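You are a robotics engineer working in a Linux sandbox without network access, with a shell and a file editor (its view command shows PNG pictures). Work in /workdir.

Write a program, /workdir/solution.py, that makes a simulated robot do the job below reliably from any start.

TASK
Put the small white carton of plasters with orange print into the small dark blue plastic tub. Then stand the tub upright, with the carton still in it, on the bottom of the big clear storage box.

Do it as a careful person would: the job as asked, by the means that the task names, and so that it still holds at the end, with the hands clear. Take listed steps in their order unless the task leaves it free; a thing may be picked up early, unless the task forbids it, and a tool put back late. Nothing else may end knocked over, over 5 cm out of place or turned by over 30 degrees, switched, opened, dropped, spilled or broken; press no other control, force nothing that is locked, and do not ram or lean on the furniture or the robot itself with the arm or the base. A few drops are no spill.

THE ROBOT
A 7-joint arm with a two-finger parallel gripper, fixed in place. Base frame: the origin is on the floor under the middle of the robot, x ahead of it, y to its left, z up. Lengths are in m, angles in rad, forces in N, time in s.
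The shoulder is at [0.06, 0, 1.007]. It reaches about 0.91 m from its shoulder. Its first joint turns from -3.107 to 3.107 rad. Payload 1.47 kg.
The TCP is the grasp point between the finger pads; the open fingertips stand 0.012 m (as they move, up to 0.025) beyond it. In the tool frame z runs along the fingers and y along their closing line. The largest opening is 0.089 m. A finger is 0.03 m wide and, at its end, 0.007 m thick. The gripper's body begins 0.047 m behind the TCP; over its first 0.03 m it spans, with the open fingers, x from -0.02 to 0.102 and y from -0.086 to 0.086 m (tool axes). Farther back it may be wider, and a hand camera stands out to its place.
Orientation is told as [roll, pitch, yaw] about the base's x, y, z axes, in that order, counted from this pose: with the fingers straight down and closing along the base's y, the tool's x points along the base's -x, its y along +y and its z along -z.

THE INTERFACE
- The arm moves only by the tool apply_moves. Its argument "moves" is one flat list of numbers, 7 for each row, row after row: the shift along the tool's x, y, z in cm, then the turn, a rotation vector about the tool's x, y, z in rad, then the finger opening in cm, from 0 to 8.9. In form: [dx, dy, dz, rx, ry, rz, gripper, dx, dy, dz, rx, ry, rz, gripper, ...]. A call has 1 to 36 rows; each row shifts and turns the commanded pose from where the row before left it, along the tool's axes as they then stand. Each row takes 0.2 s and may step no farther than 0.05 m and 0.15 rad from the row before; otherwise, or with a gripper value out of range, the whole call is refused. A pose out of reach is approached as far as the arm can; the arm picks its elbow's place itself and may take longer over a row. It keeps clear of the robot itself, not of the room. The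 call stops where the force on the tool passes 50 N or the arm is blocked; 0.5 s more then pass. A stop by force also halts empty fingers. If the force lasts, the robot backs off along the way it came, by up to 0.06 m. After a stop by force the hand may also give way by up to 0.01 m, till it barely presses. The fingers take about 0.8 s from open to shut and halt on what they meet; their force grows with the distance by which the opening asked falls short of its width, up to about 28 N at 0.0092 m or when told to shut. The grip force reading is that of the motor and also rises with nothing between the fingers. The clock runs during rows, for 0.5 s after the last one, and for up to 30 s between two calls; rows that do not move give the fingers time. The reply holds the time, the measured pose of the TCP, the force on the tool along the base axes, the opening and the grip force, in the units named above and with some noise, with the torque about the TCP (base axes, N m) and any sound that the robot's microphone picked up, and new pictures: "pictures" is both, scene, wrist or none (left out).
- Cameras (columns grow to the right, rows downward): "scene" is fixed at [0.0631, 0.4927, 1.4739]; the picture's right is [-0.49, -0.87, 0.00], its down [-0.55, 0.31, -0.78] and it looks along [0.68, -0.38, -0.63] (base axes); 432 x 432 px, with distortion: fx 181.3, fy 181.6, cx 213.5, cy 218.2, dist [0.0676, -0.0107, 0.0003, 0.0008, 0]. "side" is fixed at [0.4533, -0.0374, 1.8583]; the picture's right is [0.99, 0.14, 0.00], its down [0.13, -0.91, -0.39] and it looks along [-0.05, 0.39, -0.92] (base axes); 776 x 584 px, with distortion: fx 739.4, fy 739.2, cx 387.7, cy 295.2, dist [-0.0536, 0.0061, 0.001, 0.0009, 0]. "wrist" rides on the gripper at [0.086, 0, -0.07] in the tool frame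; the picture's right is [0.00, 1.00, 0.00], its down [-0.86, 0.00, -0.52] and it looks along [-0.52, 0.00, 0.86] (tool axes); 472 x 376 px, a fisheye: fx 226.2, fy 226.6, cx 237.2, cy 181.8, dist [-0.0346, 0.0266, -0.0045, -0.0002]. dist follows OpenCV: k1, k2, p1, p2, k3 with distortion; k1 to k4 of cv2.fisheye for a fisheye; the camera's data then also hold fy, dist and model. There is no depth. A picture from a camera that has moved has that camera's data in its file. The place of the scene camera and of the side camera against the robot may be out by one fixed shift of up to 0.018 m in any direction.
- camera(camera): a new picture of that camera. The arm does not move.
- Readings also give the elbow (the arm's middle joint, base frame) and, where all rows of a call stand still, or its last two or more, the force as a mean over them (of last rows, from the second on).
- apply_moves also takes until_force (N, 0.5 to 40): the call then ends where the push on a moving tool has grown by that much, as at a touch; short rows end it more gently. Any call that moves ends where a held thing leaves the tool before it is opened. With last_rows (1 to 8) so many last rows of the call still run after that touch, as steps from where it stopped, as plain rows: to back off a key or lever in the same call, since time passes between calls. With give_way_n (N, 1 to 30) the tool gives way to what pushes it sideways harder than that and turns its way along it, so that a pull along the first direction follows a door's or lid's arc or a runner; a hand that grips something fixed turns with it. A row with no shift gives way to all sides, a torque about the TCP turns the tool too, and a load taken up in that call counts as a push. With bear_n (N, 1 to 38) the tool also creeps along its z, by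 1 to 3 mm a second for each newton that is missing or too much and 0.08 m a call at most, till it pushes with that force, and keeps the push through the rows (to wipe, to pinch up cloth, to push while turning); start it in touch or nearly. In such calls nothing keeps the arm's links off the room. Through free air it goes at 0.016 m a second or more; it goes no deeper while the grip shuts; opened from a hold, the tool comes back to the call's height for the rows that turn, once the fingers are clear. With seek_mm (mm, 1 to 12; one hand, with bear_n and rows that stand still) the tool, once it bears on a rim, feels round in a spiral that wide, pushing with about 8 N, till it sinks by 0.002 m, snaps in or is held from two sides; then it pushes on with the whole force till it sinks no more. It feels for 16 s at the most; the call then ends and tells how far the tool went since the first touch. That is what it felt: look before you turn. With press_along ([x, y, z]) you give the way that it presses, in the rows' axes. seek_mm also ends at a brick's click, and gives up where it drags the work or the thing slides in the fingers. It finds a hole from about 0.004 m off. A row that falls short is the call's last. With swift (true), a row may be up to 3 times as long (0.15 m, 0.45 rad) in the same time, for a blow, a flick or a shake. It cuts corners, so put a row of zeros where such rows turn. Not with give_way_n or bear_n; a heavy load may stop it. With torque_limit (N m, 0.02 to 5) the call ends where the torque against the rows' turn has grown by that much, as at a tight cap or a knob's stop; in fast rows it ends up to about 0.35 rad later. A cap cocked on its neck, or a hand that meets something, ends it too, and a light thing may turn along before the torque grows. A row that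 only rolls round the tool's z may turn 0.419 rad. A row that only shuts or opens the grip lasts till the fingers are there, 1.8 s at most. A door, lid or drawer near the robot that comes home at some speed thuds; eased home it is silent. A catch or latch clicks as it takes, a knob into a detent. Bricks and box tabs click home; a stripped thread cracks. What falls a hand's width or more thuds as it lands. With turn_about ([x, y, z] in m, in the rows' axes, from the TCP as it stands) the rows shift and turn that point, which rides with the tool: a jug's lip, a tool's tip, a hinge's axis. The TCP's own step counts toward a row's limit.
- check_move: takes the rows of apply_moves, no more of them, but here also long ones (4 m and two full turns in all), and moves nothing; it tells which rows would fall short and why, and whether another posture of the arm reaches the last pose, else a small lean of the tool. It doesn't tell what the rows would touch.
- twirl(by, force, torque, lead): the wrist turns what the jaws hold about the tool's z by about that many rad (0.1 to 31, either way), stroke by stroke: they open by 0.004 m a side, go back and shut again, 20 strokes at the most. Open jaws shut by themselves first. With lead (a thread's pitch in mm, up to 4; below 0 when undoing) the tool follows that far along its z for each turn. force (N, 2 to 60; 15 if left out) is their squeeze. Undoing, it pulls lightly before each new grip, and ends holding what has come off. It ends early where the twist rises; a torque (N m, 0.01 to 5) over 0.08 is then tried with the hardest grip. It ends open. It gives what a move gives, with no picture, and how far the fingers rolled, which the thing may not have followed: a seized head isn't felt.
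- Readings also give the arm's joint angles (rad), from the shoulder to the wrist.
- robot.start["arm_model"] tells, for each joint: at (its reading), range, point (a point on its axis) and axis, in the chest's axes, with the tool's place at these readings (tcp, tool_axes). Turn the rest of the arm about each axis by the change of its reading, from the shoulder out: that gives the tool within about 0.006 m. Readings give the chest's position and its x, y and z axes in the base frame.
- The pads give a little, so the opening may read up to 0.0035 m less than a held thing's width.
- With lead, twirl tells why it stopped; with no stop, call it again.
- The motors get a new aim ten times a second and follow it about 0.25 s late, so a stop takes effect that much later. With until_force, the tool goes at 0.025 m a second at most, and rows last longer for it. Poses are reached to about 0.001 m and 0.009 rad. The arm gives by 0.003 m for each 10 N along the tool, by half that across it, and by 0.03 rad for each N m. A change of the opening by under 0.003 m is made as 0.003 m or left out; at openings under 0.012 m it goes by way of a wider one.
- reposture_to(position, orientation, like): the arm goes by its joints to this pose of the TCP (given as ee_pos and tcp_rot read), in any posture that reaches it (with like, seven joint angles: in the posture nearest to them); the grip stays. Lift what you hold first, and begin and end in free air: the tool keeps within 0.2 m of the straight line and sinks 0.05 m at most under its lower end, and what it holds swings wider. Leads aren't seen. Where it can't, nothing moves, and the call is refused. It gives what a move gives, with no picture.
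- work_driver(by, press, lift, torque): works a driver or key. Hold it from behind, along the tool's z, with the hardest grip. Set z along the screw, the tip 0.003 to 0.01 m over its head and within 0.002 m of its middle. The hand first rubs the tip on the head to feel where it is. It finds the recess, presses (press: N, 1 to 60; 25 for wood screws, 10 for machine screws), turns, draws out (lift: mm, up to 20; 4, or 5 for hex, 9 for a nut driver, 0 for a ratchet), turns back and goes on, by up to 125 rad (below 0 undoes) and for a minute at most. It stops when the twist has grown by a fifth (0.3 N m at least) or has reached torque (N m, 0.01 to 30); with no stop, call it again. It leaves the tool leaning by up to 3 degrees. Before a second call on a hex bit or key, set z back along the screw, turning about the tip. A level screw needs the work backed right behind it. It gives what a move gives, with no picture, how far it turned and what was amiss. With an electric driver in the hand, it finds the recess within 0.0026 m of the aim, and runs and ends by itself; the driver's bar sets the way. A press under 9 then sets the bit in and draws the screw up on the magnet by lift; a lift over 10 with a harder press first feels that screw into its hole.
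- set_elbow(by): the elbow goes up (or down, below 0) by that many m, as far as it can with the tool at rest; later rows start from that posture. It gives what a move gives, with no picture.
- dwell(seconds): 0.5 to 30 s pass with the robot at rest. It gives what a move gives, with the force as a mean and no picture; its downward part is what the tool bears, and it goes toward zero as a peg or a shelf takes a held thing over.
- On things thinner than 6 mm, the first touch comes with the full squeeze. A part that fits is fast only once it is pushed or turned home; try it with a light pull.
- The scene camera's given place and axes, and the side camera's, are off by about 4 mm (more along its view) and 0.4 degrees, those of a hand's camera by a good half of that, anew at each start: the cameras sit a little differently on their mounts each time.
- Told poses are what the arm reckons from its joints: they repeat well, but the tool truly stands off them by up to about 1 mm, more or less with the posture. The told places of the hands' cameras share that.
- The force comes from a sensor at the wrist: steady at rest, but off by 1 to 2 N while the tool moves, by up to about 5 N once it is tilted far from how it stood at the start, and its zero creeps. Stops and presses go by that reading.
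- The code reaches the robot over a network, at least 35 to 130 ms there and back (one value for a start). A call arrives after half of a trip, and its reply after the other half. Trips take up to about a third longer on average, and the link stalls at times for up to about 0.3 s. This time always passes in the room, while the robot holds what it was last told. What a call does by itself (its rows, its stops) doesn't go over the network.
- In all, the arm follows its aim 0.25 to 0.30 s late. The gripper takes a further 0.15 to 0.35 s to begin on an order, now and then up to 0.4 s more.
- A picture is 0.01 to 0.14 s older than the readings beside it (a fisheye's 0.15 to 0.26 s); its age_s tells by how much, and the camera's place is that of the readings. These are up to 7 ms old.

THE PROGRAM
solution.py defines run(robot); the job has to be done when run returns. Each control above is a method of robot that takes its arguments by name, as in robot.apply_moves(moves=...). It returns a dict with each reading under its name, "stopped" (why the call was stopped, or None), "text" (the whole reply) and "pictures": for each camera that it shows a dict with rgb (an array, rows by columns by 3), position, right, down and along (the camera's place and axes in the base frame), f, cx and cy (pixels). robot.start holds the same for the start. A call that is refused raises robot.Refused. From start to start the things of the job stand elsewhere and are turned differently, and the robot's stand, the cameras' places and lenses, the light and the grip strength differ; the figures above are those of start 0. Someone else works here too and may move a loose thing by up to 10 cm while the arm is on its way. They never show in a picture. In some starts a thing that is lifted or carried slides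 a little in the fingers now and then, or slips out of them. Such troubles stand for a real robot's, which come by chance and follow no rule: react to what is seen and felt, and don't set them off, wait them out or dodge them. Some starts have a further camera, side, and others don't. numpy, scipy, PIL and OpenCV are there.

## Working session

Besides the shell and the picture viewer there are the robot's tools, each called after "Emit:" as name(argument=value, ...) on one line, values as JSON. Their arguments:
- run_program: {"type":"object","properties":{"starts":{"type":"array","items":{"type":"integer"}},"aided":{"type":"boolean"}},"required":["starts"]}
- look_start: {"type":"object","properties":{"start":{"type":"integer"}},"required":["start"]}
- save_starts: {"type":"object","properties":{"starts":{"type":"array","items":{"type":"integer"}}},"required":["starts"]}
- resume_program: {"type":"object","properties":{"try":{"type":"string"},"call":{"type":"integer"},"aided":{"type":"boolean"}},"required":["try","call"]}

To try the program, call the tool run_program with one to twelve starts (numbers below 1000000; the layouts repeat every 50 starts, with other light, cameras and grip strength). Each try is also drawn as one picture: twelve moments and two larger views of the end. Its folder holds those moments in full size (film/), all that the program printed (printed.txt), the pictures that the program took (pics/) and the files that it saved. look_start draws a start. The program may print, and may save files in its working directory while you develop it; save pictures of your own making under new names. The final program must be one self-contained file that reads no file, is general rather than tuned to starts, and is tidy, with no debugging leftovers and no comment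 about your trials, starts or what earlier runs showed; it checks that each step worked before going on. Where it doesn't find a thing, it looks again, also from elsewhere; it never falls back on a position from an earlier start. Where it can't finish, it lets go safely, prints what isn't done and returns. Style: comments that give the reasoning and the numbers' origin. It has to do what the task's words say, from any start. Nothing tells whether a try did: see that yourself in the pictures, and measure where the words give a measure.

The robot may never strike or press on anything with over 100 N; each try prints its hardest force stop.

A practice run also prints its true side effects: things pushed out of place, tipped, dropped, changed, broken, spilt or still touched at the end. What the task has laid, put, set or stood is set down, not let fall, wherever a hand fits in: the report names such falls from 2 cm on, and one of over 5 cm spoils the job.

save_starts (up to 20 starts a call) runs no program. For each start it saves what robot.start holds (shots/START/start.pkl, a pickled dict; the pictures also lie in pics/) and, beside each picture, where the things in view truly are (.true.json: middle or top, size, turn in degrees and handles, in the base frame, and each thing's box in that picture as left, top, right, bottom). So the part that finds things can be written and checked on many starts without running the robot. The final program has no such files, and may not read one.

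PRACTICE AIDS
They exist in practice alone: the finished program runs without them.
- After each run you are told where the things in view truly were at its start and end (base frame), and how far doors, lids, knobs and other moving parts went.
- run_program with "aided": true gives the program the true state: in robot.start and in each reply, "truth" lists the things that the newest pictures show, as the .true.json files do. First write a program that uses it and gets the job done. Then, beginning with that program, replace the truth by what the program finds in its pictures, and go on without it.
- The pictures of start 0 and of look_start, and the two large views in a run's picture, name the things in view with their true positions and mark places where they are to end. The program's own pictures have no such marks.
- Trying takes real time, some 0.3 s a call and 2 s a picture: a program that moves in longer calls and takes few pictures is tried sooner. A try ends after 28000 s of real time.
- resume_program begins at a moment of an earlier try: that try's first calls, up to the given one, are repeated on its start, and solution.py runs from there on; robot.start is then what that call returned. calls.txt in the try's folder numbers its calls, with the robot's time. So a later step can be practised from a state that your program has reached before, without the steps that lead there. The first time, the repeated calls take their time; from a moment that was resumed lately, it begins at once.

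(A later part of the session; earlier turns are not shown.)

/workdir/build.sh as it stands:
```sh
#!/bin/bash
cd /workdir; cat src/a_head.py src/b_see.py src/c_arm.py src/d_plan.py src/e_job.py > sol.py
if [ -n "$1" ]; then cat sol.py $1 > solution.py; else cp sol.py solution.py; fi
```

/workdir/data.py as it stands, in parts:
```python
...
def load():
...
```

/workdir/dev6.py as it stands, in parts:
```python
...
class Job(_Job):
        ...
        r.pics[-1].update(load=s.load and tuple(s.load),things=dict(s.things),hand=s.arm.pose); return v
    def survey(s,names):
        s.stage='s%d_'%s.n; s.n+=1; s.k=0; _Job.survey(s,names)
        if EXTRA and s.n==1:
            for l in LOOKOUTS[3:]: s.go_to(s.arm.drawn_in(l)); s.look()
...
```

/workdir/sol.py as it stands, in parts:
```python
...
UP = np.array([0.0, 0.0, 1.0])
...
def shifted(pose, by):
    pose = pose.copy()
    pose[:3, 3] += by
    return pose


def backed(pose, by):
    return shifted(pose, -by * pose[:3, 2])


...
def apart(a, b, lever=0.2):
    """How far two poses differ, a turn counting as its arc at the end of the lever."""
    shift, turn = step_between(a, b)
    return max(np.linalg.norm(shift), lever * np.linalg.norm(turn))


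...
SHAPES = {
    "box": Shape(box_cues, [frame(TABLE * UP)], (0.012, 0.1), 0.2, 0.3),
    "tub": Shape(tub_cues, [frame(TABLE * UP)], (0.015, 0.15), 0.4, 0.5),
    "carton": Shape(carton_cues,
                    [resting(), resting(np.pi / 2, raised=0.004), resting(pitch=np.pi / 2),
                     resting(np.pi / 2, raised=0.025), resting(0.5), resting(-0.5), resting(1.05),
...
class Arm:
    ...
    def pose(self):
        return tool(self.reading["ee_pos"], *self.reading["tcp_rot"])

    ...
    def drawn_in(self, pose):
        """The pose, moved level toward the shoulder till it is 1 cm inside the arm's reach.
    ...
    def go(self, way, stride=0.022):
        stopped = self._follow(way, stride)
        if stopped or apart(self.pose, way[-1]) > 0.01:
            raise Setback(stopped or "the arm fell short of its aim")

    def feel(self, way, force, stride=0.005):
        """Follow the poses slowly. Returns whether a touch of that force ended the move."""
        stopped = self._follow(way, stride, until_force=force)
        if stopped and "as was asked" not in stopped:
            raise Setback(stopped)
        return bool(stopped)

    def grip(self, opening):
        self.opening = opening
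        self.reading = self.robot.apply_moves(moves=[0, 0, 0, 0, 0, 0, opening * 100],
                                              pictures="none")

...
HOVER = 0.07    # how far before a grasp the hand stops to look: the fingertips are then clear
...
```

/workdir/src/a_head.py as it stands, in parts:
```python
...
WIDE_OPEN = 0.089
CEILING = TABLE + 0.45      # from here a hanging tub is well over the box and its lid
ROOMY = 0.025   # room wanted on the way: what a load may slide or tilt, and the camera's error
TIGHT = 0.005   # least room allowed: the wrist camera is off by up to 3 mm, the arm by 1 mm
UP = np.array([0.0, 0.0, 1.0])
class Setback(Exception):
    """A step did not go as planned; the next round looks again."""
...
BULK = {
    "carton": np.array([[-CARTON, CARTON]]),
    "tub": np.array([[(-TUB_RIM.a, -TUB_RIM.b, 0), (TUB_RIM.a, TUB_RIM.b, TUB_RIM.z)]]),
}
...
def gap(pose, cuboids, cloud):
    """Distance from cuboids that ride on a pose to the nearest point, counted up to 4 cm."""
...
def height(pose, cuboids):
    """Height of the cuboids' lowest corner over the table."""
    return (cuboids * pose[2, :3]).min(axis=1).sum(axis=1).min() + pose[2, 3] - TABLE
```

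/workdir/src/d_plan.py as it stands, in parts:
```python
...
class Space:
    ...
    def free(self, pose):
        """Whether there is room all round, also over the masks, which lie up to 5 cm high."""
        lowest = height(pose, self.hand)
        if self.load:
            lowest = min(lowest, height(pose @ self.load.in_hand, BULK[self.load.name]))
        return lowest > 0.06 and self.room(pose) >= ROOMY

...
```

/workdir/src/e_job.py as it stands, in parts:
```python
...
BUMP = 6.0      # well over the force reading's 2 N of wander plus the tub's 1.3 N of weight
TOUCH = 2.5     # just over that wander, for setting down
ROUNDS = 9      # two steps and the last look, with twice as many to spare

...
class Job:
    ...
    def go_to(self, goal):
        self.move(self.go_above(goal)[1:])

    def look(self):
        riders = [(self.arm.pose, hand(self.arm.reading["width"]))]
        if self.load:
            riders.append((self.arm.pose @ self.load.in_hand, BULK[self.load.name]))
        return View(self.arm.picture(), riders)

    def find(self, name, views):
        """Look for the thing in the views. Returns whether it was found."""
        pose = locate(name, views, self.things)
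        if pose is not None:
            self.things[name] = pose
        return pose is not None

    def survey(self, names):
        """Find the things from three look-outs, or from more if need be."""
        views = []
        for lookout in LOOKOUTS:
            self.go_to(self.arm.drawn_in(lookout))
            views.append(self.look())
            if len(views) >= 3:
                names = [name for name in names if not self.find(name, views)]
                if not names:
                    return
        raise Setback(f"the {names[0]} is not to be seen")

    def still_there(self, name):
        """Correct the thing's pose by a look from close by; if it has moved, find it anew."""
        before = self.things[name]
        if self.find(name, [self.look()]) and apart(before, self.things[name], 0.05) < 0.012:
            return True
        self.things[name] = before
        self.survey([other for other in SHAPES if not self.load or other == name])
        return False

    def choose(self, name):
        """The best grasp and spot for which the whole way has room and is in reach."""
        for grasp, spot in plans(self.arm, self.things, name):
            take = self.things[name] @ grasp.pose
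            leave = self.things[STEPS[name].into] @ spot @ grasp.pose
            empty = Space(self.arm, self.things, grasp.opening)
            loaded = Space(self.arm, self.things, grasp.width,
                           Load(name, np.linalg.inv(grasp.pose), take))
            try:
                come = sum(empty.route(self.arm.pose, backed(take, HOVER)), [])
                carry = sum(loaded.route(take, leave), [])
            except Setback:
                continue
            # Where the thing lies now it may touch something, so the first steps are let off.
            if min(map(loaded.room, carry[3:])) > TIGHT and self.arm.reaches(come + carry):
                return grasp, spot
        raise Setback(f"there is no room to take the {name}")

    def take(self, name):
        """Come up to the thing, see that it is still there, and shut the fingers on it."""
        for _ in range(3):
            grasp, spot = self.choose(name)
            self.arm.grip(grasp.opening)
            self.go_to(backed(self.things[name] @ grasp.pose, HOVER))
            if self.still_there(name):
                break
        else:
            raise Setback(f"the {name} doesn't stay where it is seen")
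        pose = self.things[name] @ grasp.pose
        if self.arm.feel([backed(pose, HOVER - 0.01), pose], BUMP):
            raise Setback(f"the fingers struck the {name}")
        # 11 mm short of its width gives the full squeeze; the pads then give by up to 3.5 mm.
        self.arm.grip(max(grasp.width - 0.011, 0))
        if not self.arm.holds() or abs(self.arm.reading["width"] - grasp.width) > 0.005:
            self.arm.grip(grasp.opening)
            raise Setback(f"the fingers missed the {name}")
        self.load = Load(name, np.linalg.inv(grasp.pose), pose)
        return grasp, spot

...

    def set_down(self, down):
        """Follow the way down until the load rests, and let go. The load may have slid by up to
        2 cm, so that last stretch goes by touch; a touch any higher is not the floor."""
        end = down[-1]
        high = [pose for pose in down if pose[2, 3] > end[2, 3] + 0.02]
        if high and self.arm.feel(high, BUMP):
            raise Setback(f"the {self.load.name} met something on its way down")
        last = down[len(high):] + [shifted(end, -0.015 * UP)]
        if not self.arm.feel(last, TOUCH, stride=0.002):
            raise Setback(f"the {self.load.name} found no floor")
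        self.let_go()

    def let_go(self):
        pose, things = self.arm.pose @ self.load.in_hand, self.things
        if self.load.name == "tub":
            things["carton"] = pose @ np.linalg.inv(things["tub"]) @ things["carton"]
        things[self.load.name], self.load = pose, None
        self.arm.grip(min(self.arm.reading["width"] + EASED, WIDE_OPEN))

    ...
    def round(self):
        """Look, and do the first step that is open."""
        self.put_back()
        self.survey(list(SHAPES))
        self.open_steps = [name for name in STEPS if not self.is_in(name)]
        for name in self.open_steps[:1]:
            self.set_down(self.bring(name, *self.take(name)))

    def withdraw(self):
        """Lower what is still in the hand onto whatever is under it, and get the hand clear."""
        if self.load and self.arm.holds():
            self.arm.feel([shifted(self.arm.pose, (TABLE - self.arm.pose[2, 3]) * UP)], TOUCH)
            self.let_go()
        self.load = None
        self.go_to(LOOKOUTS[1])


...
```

View /workdir/v/a.png

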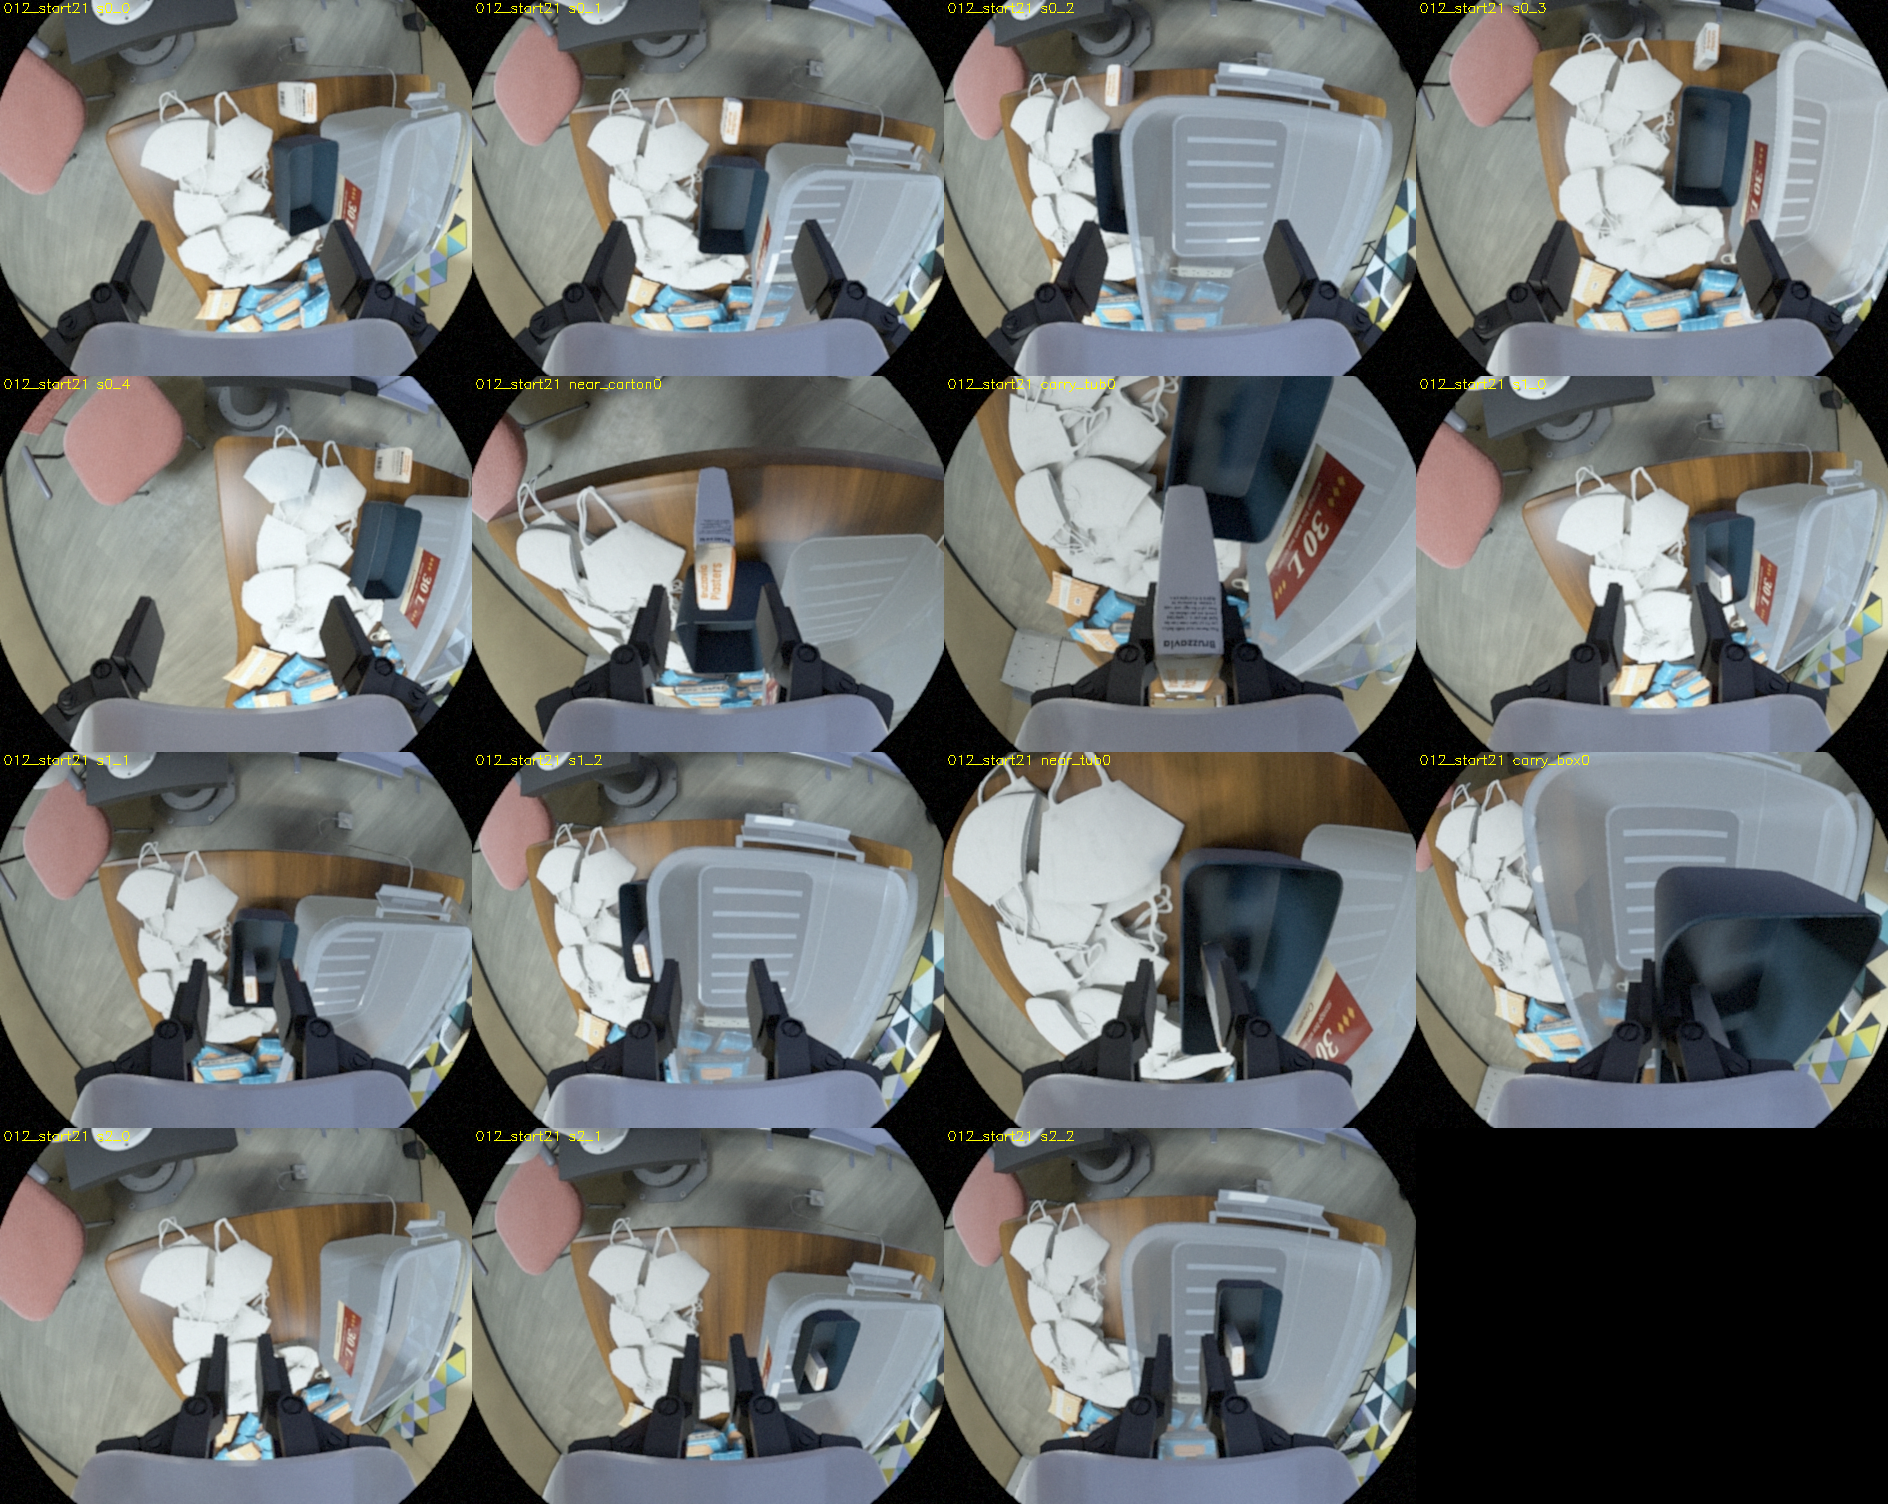

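```bash
cd /workdir && ls runs/012_start21 runs/012_start21/film; sed -n '50,62p' runs/012_start21/calls.txt | cut -c1-160
```

```text
runs/012_start21:
calls.txt
film
film.png
log.txt
pics
pics.pkl
printed.txt
solution.py

runs/012_start21/film:
00_0s.png
01_12s.png
02_25s.png
03_45s.png
04_56s.png
05_69s.png
06_81s.png
07_95s.png
08_108s.png
09_132s.png
10_150s.png
11_161s.png
50 109.1 s apply_moves
51 113.2 s apply_moves
52 115.0 s apply_moves
53 118.0 s apply_moves
54 123.0 s apply_moves
55 124.1 s dwell
56 124.2 s camera
57 132.5 s apply_moves
58 137.1 s apply_moves
59 138.6 s apply_moves
60 139.8 s apply_moves
61 144.1 s apply_moves
62 150.5 s apply_moves
```

View /workdir/runs/012_start21/film.png

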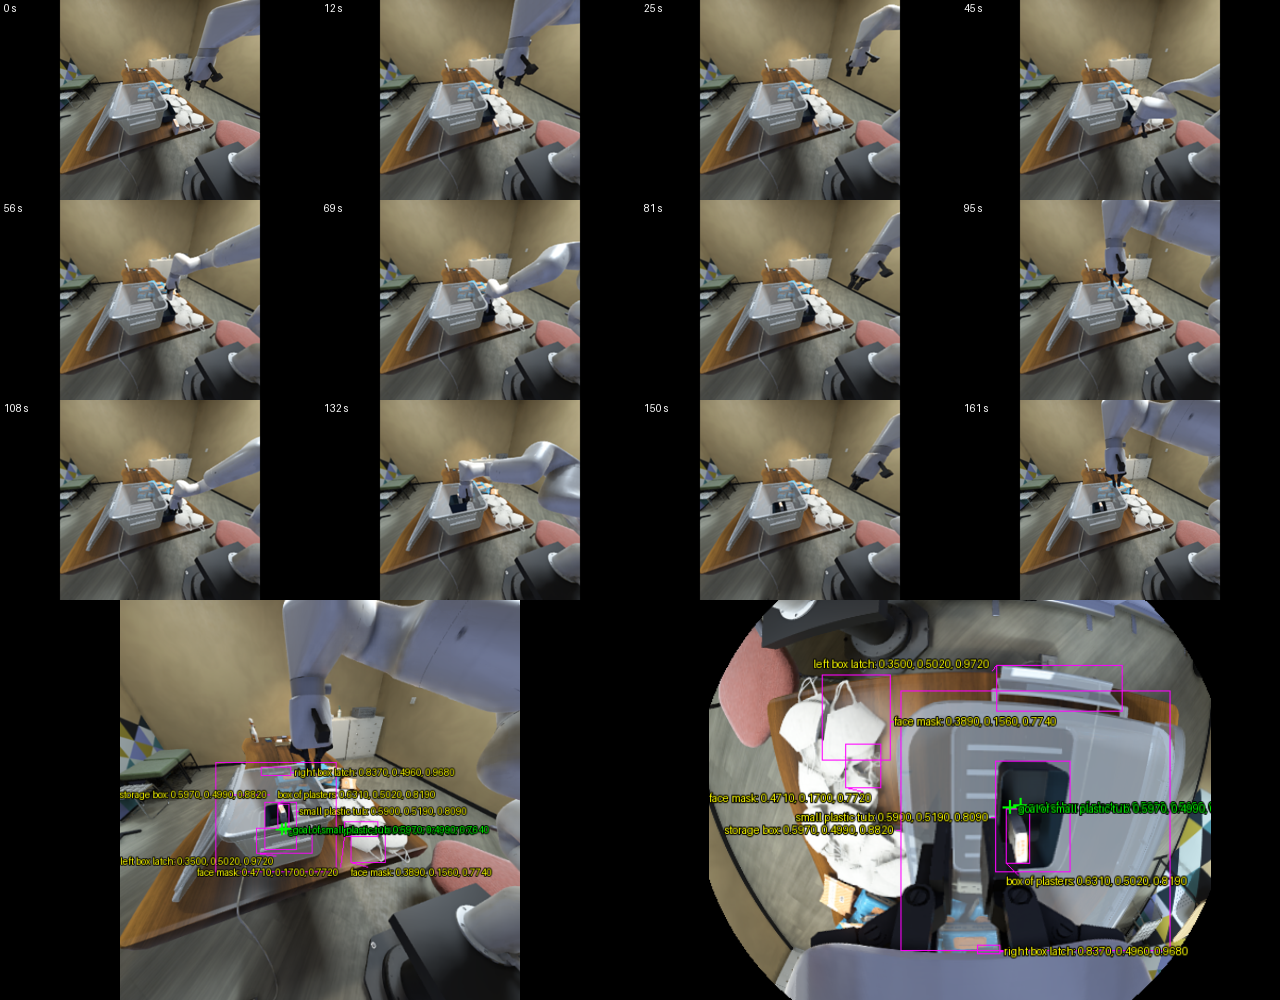

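```bash
cd /workdir && cat > dev.py <<'E'

def run(robot):
    L=open('log.txt','w'); a=Arm.__new__(Arm); a.robot=robot; a.reading=robot.start; a.opening=0.0
    def snap():
        o=robot.camera(camera='wrist'); T={t['name']:t for t in o['truth']}; r=robot.dwell(seconds=0.5); t=T['small plastic tub']; c=T.get('box of plasters',{})
        print(r['ee_pos'],r['ft_force'],r['moment'],r['width'],t['centre'],t['tilt'],t['foot_top_z'],c.get('tilt'),file=L,flush=True)
    snap()
    for i in range(9):
        s=a.feel([shifted(a.pose,-0.004*UP)],12,0.002); print(s,end=' ',file=L); snap()
        if s or a.reading['ft_force'][2]>15: break
E
./build.sh dev.py
```

```text
(no output)
```

Emit:
resume_program(try="012_start21", call=58, aided=true)

```text
start 21: the program ran to its end; ended at 166 s after 29 calls; force stops 0; side effects: tub is still touched; picture: runs/013_start21/film.png
truly, at the start (base frame, m): box of plasters middle [0.349, 0.277, 0.812], turned 174.0 degrees; small plastic tub middle [0.54, 0.282, 0.805], turned -4.0 degrees; storage box top [0.597, 0.499, 0.764], turned -1.0 degrees; face mask middle [0.389, 0.156, 0.774], its own corners [[0.314, 0.155, 0.761], [0.429, 0.23, 0.772], [0.458, 0.091, 0.788], [0.324, 0.13, 0.764]], 100% lying open; face mask middle [0.471, 0.17, 0.772], its own corners [[0.535, 0.21, 0.762], [0.402, 0.222, 0.761], [0.454, 0.076, 0.772], [0.541, 0.192, 0.782]], 100% lying open; left box latch middle [0.35, 0.502, 0.972], turned to 150.1 degrees (shut 0.0, open 150.0); face mask middle [0.427, 0.043, 0.782], its own corners [[0.51, 0.034, 0.782], [0.403, -0.041, 0.779], [0.358, 0.108, 0.779], [0.493, 0.077, 0.785]], 100% lying open; face mask middle [0.458, 0.065, 0.775], its own corners [[0.397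, 0.031, 0.771], [0.534, 0.023, 0.768], [0.48, 0.155, 0.786], [0.381, 0.063, 0.772]], 100% lying open; face mask middle [0.356, 0.053, 0.761], its own corners [[0.293, 0.029, 0.751], [0.412, -0.015, 0.765], [0.391, 0.139, 0.764], [0.287, 0.059, 0.734]], 100% lying open; face mask middle [0.498, 0.143, 0.763], its own corners [[0.501, 0.219, 0.761], [0.581, 0.114, 0.761], [0.43, 0.076, 0.766], [0.472, 0.216, 0.761]], 100% lying open; face mask middle [0.527, 0.127, 0.771], its own corners [[0.454, 0.118, 0.767], [0.57, 0.202, 0.779], [0.593, 0.061, 0.766], [0.46, 0.094, 0.767]], 100% lying open; face mask middle [0.557, 0.121, 0.765], its own corners [[0.536, 0.049, 0.764], [0.64, 0.139, 0.765], [0.513, 0.205, 0.762], [0.511, 0.063, 0.766]], 100% lying open; face mask middle [0.545, 0.071, 0.78], its own corners [[0.538, 0.139, 0.778], [0.619, 0.027, 0.778], [0.477, 0.007, 0.774], [0.518, 0.14, 0.782]], 100% lying open; face mask middle [0.665, 0.12, 0.796], its own corners [[0.743, 0.093, 0.794], [0.624, 0.046, 0.781], [0.61, 0.199, 0.807], [0.735, 0.128, 0.797]], 100% lying open; face mask middle [0.579, 0.074, 0.776], its own corners [[0.513, 0.108, 0.786], [0.566, -0.011, 0.761], [0.67, 0.101, 0.786], [0.523, 0.129, 0.782]], 100% lying open; face mask middle [0.686, 0.163, 0.776], its own corners [[0.74, 0.216, 0.779], [0.604, 0.183, 0.777], [0.69, 0.068, 0.767], [0.748, 0.191, 0.781]], 100% lying open
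truly, at the end (base frame, m): box of plasters middle [0.64, 0.5, 0.82], turned -173.0 degrees; small plastic tub middle [0.6, 0.518, 0.81], turned -1.0 degrees; storage box top [0.597, 0.499, 0.764], turned -1.0 degrees; storage box middle [0.597, 0.499, 0.882], turned -1.0 degrees; left box latch middle [0.35, 0.502, 0.972], turned to 150.6 degrees (shut 0.0, open 150.0); face mask middle [0.73, 0.249, 0.787], its own corners [[0.787, 0.202, 0.78], [0.725, 0.333, 0.804], [0.643, 0.217, 0.787], [0.78, 0.193, 0.782]], 100% lying open; face mask middle [0.704, 0.247, 0.762], its own corners [[0.649, 0.193, 0.761], [0.671, 0.329, 0.765], [0.798, 0.24, 0.762], [0.68, 0.172, 0.761]], 100% lying open; power strip switch middle [0.818, 0.396, 0.787], turned to -12.0 degrees (shut -12.0, open 12.0); power strip middle [0.823, 0.456, 0.773], turned -5.0 degrees; face mask middle [0.778, 0.262, 0.776], its own corners [[0.788, 0.192, 0.781], [0.693, 0.282, 0.788], [0.836, 0.334, 0.761], [0.811, 0.193, 0.779]], 100% lying open; face mask middle [0.792, 0.269, 0.768], its own corners [[0.864, 0.254, 0.761], [0.768, 0.351, 0.766], [0.712, 0.22, 0.781], [0.851, 0.221, 0.765]], 100% lying open; face mask middle [0.679, 0.2, 0.767], its own corners [[0.633, 0.138, 0.767], [0.768, 0.188, 0.765], [0.649, 0.288, 0.766], [0.615, 0.152, 0.77]], 100% lying open; face mask middle [0.737, 0.27, 0.802], its own corners [[0.666, 0.301, 0.8], [0.747, 0.185, 0.811], [0.826, 0.303, 0.789], [0.69, 0.326, 0.803]], 100% lying open; face mask middle [0.72, 0.238, 0.773], its own corners [[0.748, 0.31, 0.768], [0.784, 0.176, 0.767], [0.632, 0.207, 0.779], [0.718, 0.314, 0.769]], 100% lying open; storage box lid middle [0.601, 0.753, 0.907], turned -1.0 degrees; face mask middle [0.703, 0.212, 0.794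], its own corners [[0.702, 0.285, 0.799], [0.619, 0.188, 0.797], [0.768, 0.143, 0.793], [0.724, 0.285, 0.796]], 100% lying open
truly, parts that move: left box latch turns from 0 (shut) to 150 (open) degrees: 150.1 at the start, 150.1 to 150.6 on the way, 150.6 at the end; right box latch turns from 0 (shut) to 150 (open) degrees: 176 at the start, 176 to 176 on the way, 176 at the end; power strip switch turns from -12 (shut) to 12 (open) degrees: -12 at the start, -12 to -12 on the way, -12 at the end
```

```bash
cd /workdir && cat runs/013*/log.txt
```

```text
[0.5481, 0.4582, 0.8689] [-0.7, -0.3, 2.1] [-0.04, -0.3, -0.04] 0.0027 [0.595, 0.519, 0.826] 10 [0.762, 0.891] 10
False [0.5476, 0.4583, 0.8661] [-1.1, 0.0, 3.2] [0.03, -0.42, 0.02] 0.0032 [0.596, 0.519, 0.825] 9 [0.762, 0.888] 9
False [0.5476, 0.4588, 0.8623] [-0.9, 0.2, 3.0] [0.03, -0.41, 0.03] 0.0032 [0.596, 0.519, 0.822] 8 [0.762, 0.883] 8
False [0.5477, 0.4587, 0.8581] [-0.6, 0.2, 2.9] [0.07, -0.43, 0.05] 0.0032 [0.597, 0.519, 0.82] 6 [0.762, 0.877] 6
False [0.5473, 0.4581, 0.8533] [-0.1, 0.7, 2.6] [0.09, -0.46, 0.09] 0.0032 [0.597, 0.519, 0.817] 4 [0.763, 0.871] 4
False [0.5474, 0.4578, 0.8495] [0.0, 0.8, 2.4] [0.04, -0.4, 0.1] 0.0032 [0.598, 0.518, 0.814] 3 [0.763, 0.865] 3
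False [0.5475, 0.4577, 0.8449] [-0.8, 0.4, 2.7] [0.03, -0.42, 0.06] 0.0032 [0.598, 0.518, 0.811] 1 [0.764, 0.859] 1
False [0.5479, 0.4577, 0.8424] [-0.6, 0.3, 4.0] [0.06, -0.39, 0.04] 0.0032 [0.599, 0.517, 0.81] 0 [0.764, 0.856] 0
False [0.548, 0.4578, 0.8424] [-1.1, -0.5, 9.0] [0.05, -0.27, 0.02] 0.0027 [0.6, 0.517, 0.81] 0 [0.764, 0.856] 0
False [0.5486, 0.458, 0.8426] [-2.9, -1.8, 14.2] [0.0, -0.17, -0.01] 0.0027 [0.6, 0.518, 0.81] 0 [0.764, 0.855] 0
```

```bash
cd /workdir && python3 - <<'E'
p='/workdir/src/e_job.py'; s=open(p).read()
s=s.replace('''TOUCH = 2.5     # just over that wander, for setting down
''','''FIRM = 9.0      # for setting down: twice what levels a tub that hangs askew in the fingers
''')
old=s[s.index("    def set_down(self, down):"):s.index("    def let_go(self):")]
new='''    def set_down(self, down):
        """Follow the way down until the load rests, and let go.

        The load may have slid or tipped in the fingers, so the last 5 cm go by touch. What stops
        it higher up than a slide can explain is not the floor.
        """
        end = down[-1]
        high = [pose for pose in down if pose[2, 3] > end[2, 3] + 0.05]
        last = down[len(high):] + [shifted(end, -0.015 * UP)]
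        bumped = high and self.arm.feel(high, BUMP)
        if not bumped and not self.arm.feel(last, FIRM, stride=0.002):
            raise Setback(f"the {self.load.name} found no floor")
        if self.arm.pose[2, 3] > end[2, 3] + SAG:
            raise Setback(f"the {self.load.name} met something on its way down")
        self.let_go()

'''
s=s.replace(old,new)
s=s.replace("* UP)], TOUCH)","* UP)], BUMP)")
s=s.replace('''            self.go_to(self.arm.drawn_in(lookout))
''','''            self.go_to(self.arm.drawn_in(lookout))
            if not self.load and self.arm.opening < WIDE_OPEN:
                self.arm.grip(WIDE_OPEN)    # so the fingers hide least
''')
open(p,'w').write(s)
p='/workdir/src/a_head.py'; s=open(p).read()
s=s.replace('''ROOMY = 0.025   # room wanted on the way: what a load may slide or tilt, and the camera's error
''','''ROOMY = 0.025   # room wanted on the way, for cut corners and the camera's error
SAG = 0.03      # by how much lower a load may hang once it has slid or tipped in the fingers
''')
open(p,'w').write(s)
p='/workdir/src/d_plan.py'; s=open(p).read()
s=s.replace('''            lowest = min(lowest, height(pose @ self.load.in_hand, BULK[self.load.name]))
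        return''','''            sagged, bulk = shifted(pose @ self.load.in_hand, -SAG * UP), BULK[self.load.name]
            if height(sagged, bulk) < 0.05 or gap(sagged, bulk, self.cloud) < ROOMY:
                return False
        return''').replace('''        lowest = height(pose, self.hand)
        if self.load:
            sagged''','''        if self.load:
            sagged''').replace("return lowest > 0.06 and","return height(pose, self.hand) > 0.06 and")
open(p,'w').write(s)
E
grep -n -A10 "def free" src/d_plan.py; cat t_plan.py | head -40
```

```text
20:    def free(self, pose):
21-        """Whether there is room all round, also over the masks, which lie up to 5 cm high."""
22-        if self.load:
23-            sagged, bulk = shifted(pose @ self.load.in_hand, -SAG * UP), BULK[self.load.name]
24-            if height(sagged, bulk) < 0.05 or gap(sagged, bulk, self.cloud) < ROOMY:
25-                return False
26-        return height(pose, self.hand) > 0.06 and self.room(pose) >= ROOMY
27-
28-    def climb(self, pose):
29-        """One step up, and a little aside if that gives more room."""
30-        steps = [(x, y, 0.0125) for x, y in product((0, -0.005, 0.005), repeat=2)]
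import sys,time,pickle,json,glob
from sol import *
from geo import truth,shot
class R: pass
def ang(T): return np.round(Rotation.from_matrix(T[:3,:3]@np.diag([-1,1,-1])).as_euler('xyz'),2)
def world(i):
    T=truth(i); t=T['small plastic tub']; c=T['box of plasters']
    tub=frame((*t['centre'][:2],TABLE),yaw=np.radians(t['yaw']))
    return dict(carton=frame((*c['centre'][:2],TABLE+CARTON[2]),yaw=np.radians(c['yaw'])),tub=tub,box=frame((t['centre'][0]+.057,t['centre'][1]+.217,TABLE),yaw=np.radians(-1)))
def test(arm,W,name):
    t0=time.time(); P=plans(arm,W,name); t1=time.time()
    for k,(g,spot) in enumerate(P):
        a=W[name]@g.pose; b=W[STEPS[name].into]@spot@g.pose
        S=Space(arm,W,g.width,(name,np.linalg.inv(g.pose))); r=S.route(a,b)
        if r:
            print(name,len(P),k,'w',g.width,'at',np.round(g.pose[:3,3],3),ang(a),'spot',np.round(spot[:2,3],3),ang(b),'room up %.0f down %.0f'%tuple(1000*min(map(S.room,w)) for w in r),'top',np.round(r[0][-2][:3,3]-a[:3,3],3),np.round(r[1][0][:3,3]-b[:3,3],3),'t %.1f %.1f'%(t1-t0,time.time()-t1))
            W=dict(W); W[name]=W[STEPS[name].into]@spot; return W
    print(name,'NO PLAN',len(P))
if __name__=='__main__':
  for i in [0,1,2,4,12,7]:
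    r=R(); r.start=shot(i); arm=Arm(r); W=world(i); print(i,np.round(W['box'][:2,3],3),np.round(local(W['box'],W['carton'][:3,3]),3))
    W=test(arm,W,'carton')
    if W: test(arm,W,'tub')
```

```bash
cd /workdir && python3 - <<'E'
p='/workdir/src/e_job.py'; s=open(p).read()
old=s[s.index("    def still_there(self, name):"):s.index("    def choose(self, name):")]
new='''    def still_there(self, name):
        """Find the thing anew from close by. Returns whether it is within the fingers' play."""
        before = self.things[name]
        if not self.find(name, [self.look()]):
            raise Setback(f"the {name} is no longer where it was")
        return apart(before, self.things[name], 0.05) < 0.012

'''
s=s.replace(old,new)
old=s[s.index("        for _ in range(3):\n            grasp, spot = self.choose(name)"):s.index("        pose = self.things[name] @ grasp.pose\n        if self.arm.feel")]
new='''        grasp, spot = self.choose(name)
        self.arm.grip(grasp.opening)
        self.go_to(backed(self.things[name] @ grasp.pose, HOVER))
        if not self.still_there(name):
            raise Setback(f"the {name} has been moved")
'''
s=s.replace(old,new)
s=s.replace('''    def survey(self, names):
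        """Find the things from three look-outs, or from more if need be."""
        views = []''','''    def survey(self):
        """Find the things from three look-outs, or from more if need be."""
        names, views = list(SHAPES), []''').replace("self.survey(list(SHAPES))","self.survey()").replace("if not self.load and self.arm.opening","if self.arm.opening")
open(p,'w').write(s)
E
sed -i 's/def survey(s,names)/def survey(s)/; s/_Job.survey(s,names)/_Job.survey(s)/' dev6.py
(cat dev6.py; echo 'USE_TRUTH=True; EXTRA=True') > dev.py; ./build.sh dev.py; python3 -c "import sol"
```

```text
(no output)
```

Emit:
run_program(starts=[62,25], aided=true)

```text
start 62: the program ran to its end; ended at 179 s after 74 calls; force stops 0; side effects: none; picture: runs/014_start62/film.png
truly, at the start (base frame, m): box of plasters middle [0.312, 0.221, 0.812], turned -36.0 degrees; small plastic tub middle [0.49, 0.232, 0.805], turned -4.0 degrees; storage box top [0.547, 0.449, 0.764], turned -1.0 degrees; left box latch middle [0.3, 0.452, 0.972], turned to 150.1 degrees (shut 0.0, open 150.0)
truly, at the end (base frame, m): box of plasters middle [0.587, 0.458, 0.819], turned -17.0 degrees; small plastic tub middle [0.547, 0.466, 0.809], turned 0.0 degrees; storage box top [0.547, 0.449, 0.764], turned -1.0 degrees; left box latch middle [0.3, 0.452, 0.972], turned to 150.1 degrees (shut 0.0, open 150.0); storage box middle [0.547, 0.449, 0.882], turned -1.0 degrees; right box latch middle [0.787, 0.446, 0.968], turned to 176.0 degrees (shut 0.0, open 150.0); storage box lid middle [0.551, 0.703, 0.907], turned -1.0 degrees
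truly, parts that move: left box latch turns from 0 (shut) to 150 (open) degrees: 150.1 at the start, 150.1 to 150.1 on the way, 150.1 at the end; right box latch turns from 0 (shut) to 150 (open) degrees: 176 at the start, 176 to 176 on the way, 176 at the end; power strip switch turns from -12 (shut) to 12 (open) degrees: -12 at the start, -12 to -12 on the way, -12 at the end
Done: the tub stands in the box with the carton in it.

start 25: the program ran to its end; ended at 180 s after 74 calls; force stops 0; side effects: none; picture: runs/014_start25/film.png
truly, at the start (base frame, m): box of plasters middle [0.275, 0.185, 0.812], turned 0.0 degrees; small plastic tub middle [0.44, 0.182, 0.805], turned -4.0 degrees; storage box top [0.497, 0.399, 0.764], turned -1.0 degrees; left box latch middle [0.25, 0.402, 0.972], turned to 150.1 degrees (shut 0.0, open 150.0); storage box middle [0.497, 0.399, 0.882], turned -1.0 degrees
truly, at the end (base frame, m): box of plasters middle [0.538, 0.406, 0.819], turned 9.0 degrees; small plastic tub middle [0.493, 0.418, 0.809], turned -1.0 degrees; storage box top [0.497, 0.399, 0.764], turned -1.0 degrees; left box latch middle [0.25, 0.402, 0.972], turned to 150.1 degrees (shut 0.0, open 150.0); storage box middle [0.497, 0.399, 0.882], turned -1.0 degrees; right box latch middle [0.737, 0.396, 0.968], turned to 176.0 degrees (shut 0.0, open 150.0); storage box lid middle [0.501, 0.653, 0.907], turned -1.0 degrees
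truly, parts that move: left box latch turns from 0 (shut) to 150 (open) degrees: 150.1 at the start, 150.1 to 150.1 on the way, 150.1 at the end; right box latch turns from 0 (shut) to 150 (open) degrees: 176 at the start, 176 to 176 on the way, 176 at the end; power strip switch turns from -12 (shut) to 12 (open) degrees: -12 at the start, -12 to -12 on the way, -12 at the end
Done: the tub stands in the box with the carton in it.
```

```bash
cd /workdir && grep -h -E "CHOSE|SETBACK|stopped|REACH|Trace" runs/014*/log.txt | cut -c1-150
```

```text
CHOSE carton 0.026 [0.   0.   0.03] [ 0.   -0.52  0.  ] [ 0.04  -0.008] [ 0.   -0.52  0.08] t 6.7
   apply_moves 36 9.0 75.4 [0.4806, 0.1683, 0.8509] [-0.004, -0.517, 0.086] [0.1, -0.9, 0.4] 0.0257 q7 -1.672 stopped in row 36: the force on the tool
CHOSE tub 0.003 [-0.05  -0.058  0.077] [ 0.09 -0.   -0.07] [0.    0.015] [ 0.09  0.   -0.02] t 8.1
   apply_moves 36 9.0 155.9 [0.447, 0.356, 0.866] [0.091, -0.002, -0.021] [-0.2, -0.8, 0.2] 0.0026 q7 -2.81 stopped in row 24: the force on the tool 
CHOSE carton 0.026 [0.008 0.    0.044] [-0.    0.52 -0.63] [ 0.04  -0.008] [-0.    0.52 -0.37] t 5.0
   apply_moves 9 9.0 71.5 [0.5373, 0.2178, 0.8614] [0.0, 0.529, -0.366] [1.3, 0.0, 1.3] 0.0244 q7 -2.911 stopped in row 4: the force on the tool  
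CHOSE tub 0.003 [-0.05  -0.058  0.077] [ 0.09 -0.   -0.07] [0.    0.015] [ 0.09  0.   -0.02] t 8.7
   apply_moves 8 9.0 154.8 [0.4967, 0.4067, 0.8416] [0.089, -0.017, -0.012] [0.4, 0.4, 0.9] 0.003 q7 -2.712 stopped in row 6: the force on the tool  
```

```bash
cd /workdir && cut -c1-140 runs/014_start25/log.txt | tail -n 32 | head -n 29; python3 -c "
import pickle
for e in pickle.load(open('/workdir/runs/014_start25/pics.pkl','rb')):
    if e['tag'].startswith(('carry_box','s2_2')): print(e['tag'],e['truth']['small plastic tub'],e['reading']['ee_pos'],e['reading']['moment'],e['reading']['ft_force'],e['reading']['elbow'])
"; grep -n "15[0-9]\.\|14[0-9]\." runs/014_start25/calls.txt
```

```text
   apply_moves 1  50.1 [0.2751, 0.1846, 0.8419] [-0.002, -0.523, 0.007] [-0.3, -0.7, 0.0] 0.0257 q7 -1.264  
   apply_moves 20 6.0 55.3 [0.2545, 0.1802, 0.9175] [-0.002, -0.523, 0.007] [-0.3, -0.8, -0.6] 0.0257 q7 -1.447  
   apply_moves 18  59.7 [0.4842, 0.1309, 1.0088] [0.0, -0.525, 0.073] [-0.2, -0.9, -0.6] 0.0251 q7 -2.023  
   apply_moves 25 6.0 67.3 [0.4845, 0.1513, 0.9084] [0.0, -0.527, 0.082] [0.0, -0.8, -0.4] 0.0251 q7 -1.827  
   apply_moves 36 9.0 75.4 [0.4806, 0.1683, 0.8509] [-0.004, -0.517, 0.086] [0.1, -0.9, 0.4] 0.0257 q7 -1.672 stopped in row 36: the force o
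   apply_moves 1  76.7 [0.4806, 0.1683, 0.8509] [-0.004, -0.517, 0.086] [0.0, -0.7, -0.3] 0.0376 q7 -1.672  
   apply_moves 31 6.0 83.9 [0.4706, 0.1324, 0.9755] [-0.004, -0.517, 0.086] [0.0, -0.8, -0.3] 0.0376 q7 -1.983  
   apply_moves 13  87.2 [0.3597, 0.0599, 1.1198] [0.299, 0.094, -0.148] [0.5, -0.2, 0.1] 0.0376 q7 -2.063  
   apply_moves 1  88.8 [0.3597, 0.0597, 1.1195] [0.299, 0.096, -0.148] [0.3, -0.3, 0.2] 0.0888 q7 -2.063  
   apply_moves 12  93.8 [0.3611, 0.2398, 1.15] [0.007, 0.105, -0.002] [0.2, -0.4, 0.1] 0.0888 q7 -2.075  
   apply_moves 11  98.6 [0.4442, 0.3939, 1.1491] [-0.005, 0.148, -0.001] [0.3, -0.3, -0.1] 0.0888 q7 -2.079  
  check every row is in reach
CHOSE tub 0.003 [-0.05  -0.058  0.077] [ 0.09 -0.   -0.07] [0.    0.015] [ 0.09  0.   -0.02] t 8.1
   apply_moves 1  106.5 [0.4442, 0.3937, 1.1492] [-0.005, 0.147, -0.001] [0.2, -0.4, 0.2] 0.0343 q7 -2.079  
   apply_moves 17  110.7 [0.3848, 0.1209, 1.0313] [0.093, 0.005, -0.066] [0.2, -0.4, 0.1] 0.0343 q7 -2.162  
   apply_moves 9  113.2 [0.3859, 0.1209, 0.9071] [0.082, -0.002, -0.075] [0.2, -0.7, 0.3] 0.0343 q7 -2.121  
   apply_moves 18 6.0 119.3 [0.3862, 0.1272, 0.8365] [0.084, -0.002, -0.066] [0.0, -0.6, 0.2] 0.0343 q7 -2.084  
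   apply_moves 1  121.0 [0.3862, 0.1272, 0.8364] [0.084, -0.002, -0.066] [0.3, -0.7, 0.1] 0.0026 q7 -2.084  
   apply_moves 20 6.0 126.3 [0.3654, 0.1015, 0.9111] [0.085, 0.003, -0.066] [0.1, -0.5, -1.8] 0.0026 q7 -2.152  
   apply_moves 5  128.0 [0.3666, 0.0975, 0.9373] [0.084, -0.003, -0.066] [-0.1, -0.7, -1.6] 0.0026 q7 -2.161  
   apply_moves 12 6.0 131.1 [0.3511, 0.0819, 0.9735] [0.084, -0.003, -0.066] [0.1, -0.5, -1.5] 0.0026 q7 -2.183  
   apply_moves 25  136.8 [0.4466, 0.3555, 1.1422] [0.089, 0.002, -0.024] [0.0, -0.8, -1.5] 0.0033 q7 -2.606  
   apply_moves 36 6.0 146.8 [0.4463, 0.3583, 0.9695] [0.092, -0.001, -0.012] [-0.2, -0.5, -1.4] 0.0033 q7 -2.681  
   apply_moves 15 6.0 150.4 [0.4466, 0.3596, 0.9022] [0.091, -0.002, -0.014] [0.1, -0.6, -1.4] 0.0033 q7 -2.759  
   apply_moves 36 9.0 155.9 [0.447, 0.356, 0.866] [0.091, -0.002, -0.021] [-0.2, -0.8, 0.2] 0.0026 q7 -2.81 stopped in row 24: the force on 
   apply_moves 1  157.2 [0.446, 0.3563, 0.866] [0.091, -0.002, -0.021] [0.0, -0.6, 0.2] 0.0149 q7 -2.808  
   apply_moves 17 6.0 161.5 [0.4511, 0.351, 0.9286] [0.091, -0.002, -0.021] [-0.1, -0.8, 0.0] 0.0149 q7 -2.737  
   apply_moves 23  166.8 [0.3608, 0.0602, 1.1207] [0.296, 0.099, -0.15] [-0.3, -0.6, 0.0] 0.0149 q7 -2.253  
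   apply_moves 1  168.5 [0.3608, 0.0604, 1.1206] [0.295, 0.099, -0.15] [-0.1, -0.4, -0.1] 0.0888 q7 -2.253  
carry_box0 {'name': 'small plastic tub', 'centre': [0.493, 0.417, 1.084], 'size': [0.215, 0.127, 0.091], 'yaw': -1.0, 'tilt': 1, 'foot_top_z': [1.038, 1.131]} [0.4463, 0.3555, 1.1422] [0.03, 0.08, 0.01] [0.0, -0.7, -1.5] [0.0989, 0.1139, 1.2788]
s2_2 {'name': 'small plastic tub', 'centre': [0.493, 0.418, 0.809], 'size': [0.215, 0.127, 0.091], 'yaw': -1.0, 'tilt': 0, 'foot_top_z': [0.764, 0.855]} [0.4439, 0.3939, 1.1496] [0.09, -0.02, -0.01] [0.0, -0.5, 0.2] [0.183, 0.1681, 1.22]
60:60 146.8 s apply_moves
61:61 150.4 s apply_moves
62:62 155.9 s apply_moves
63:63 157.2 s apply_moves
```

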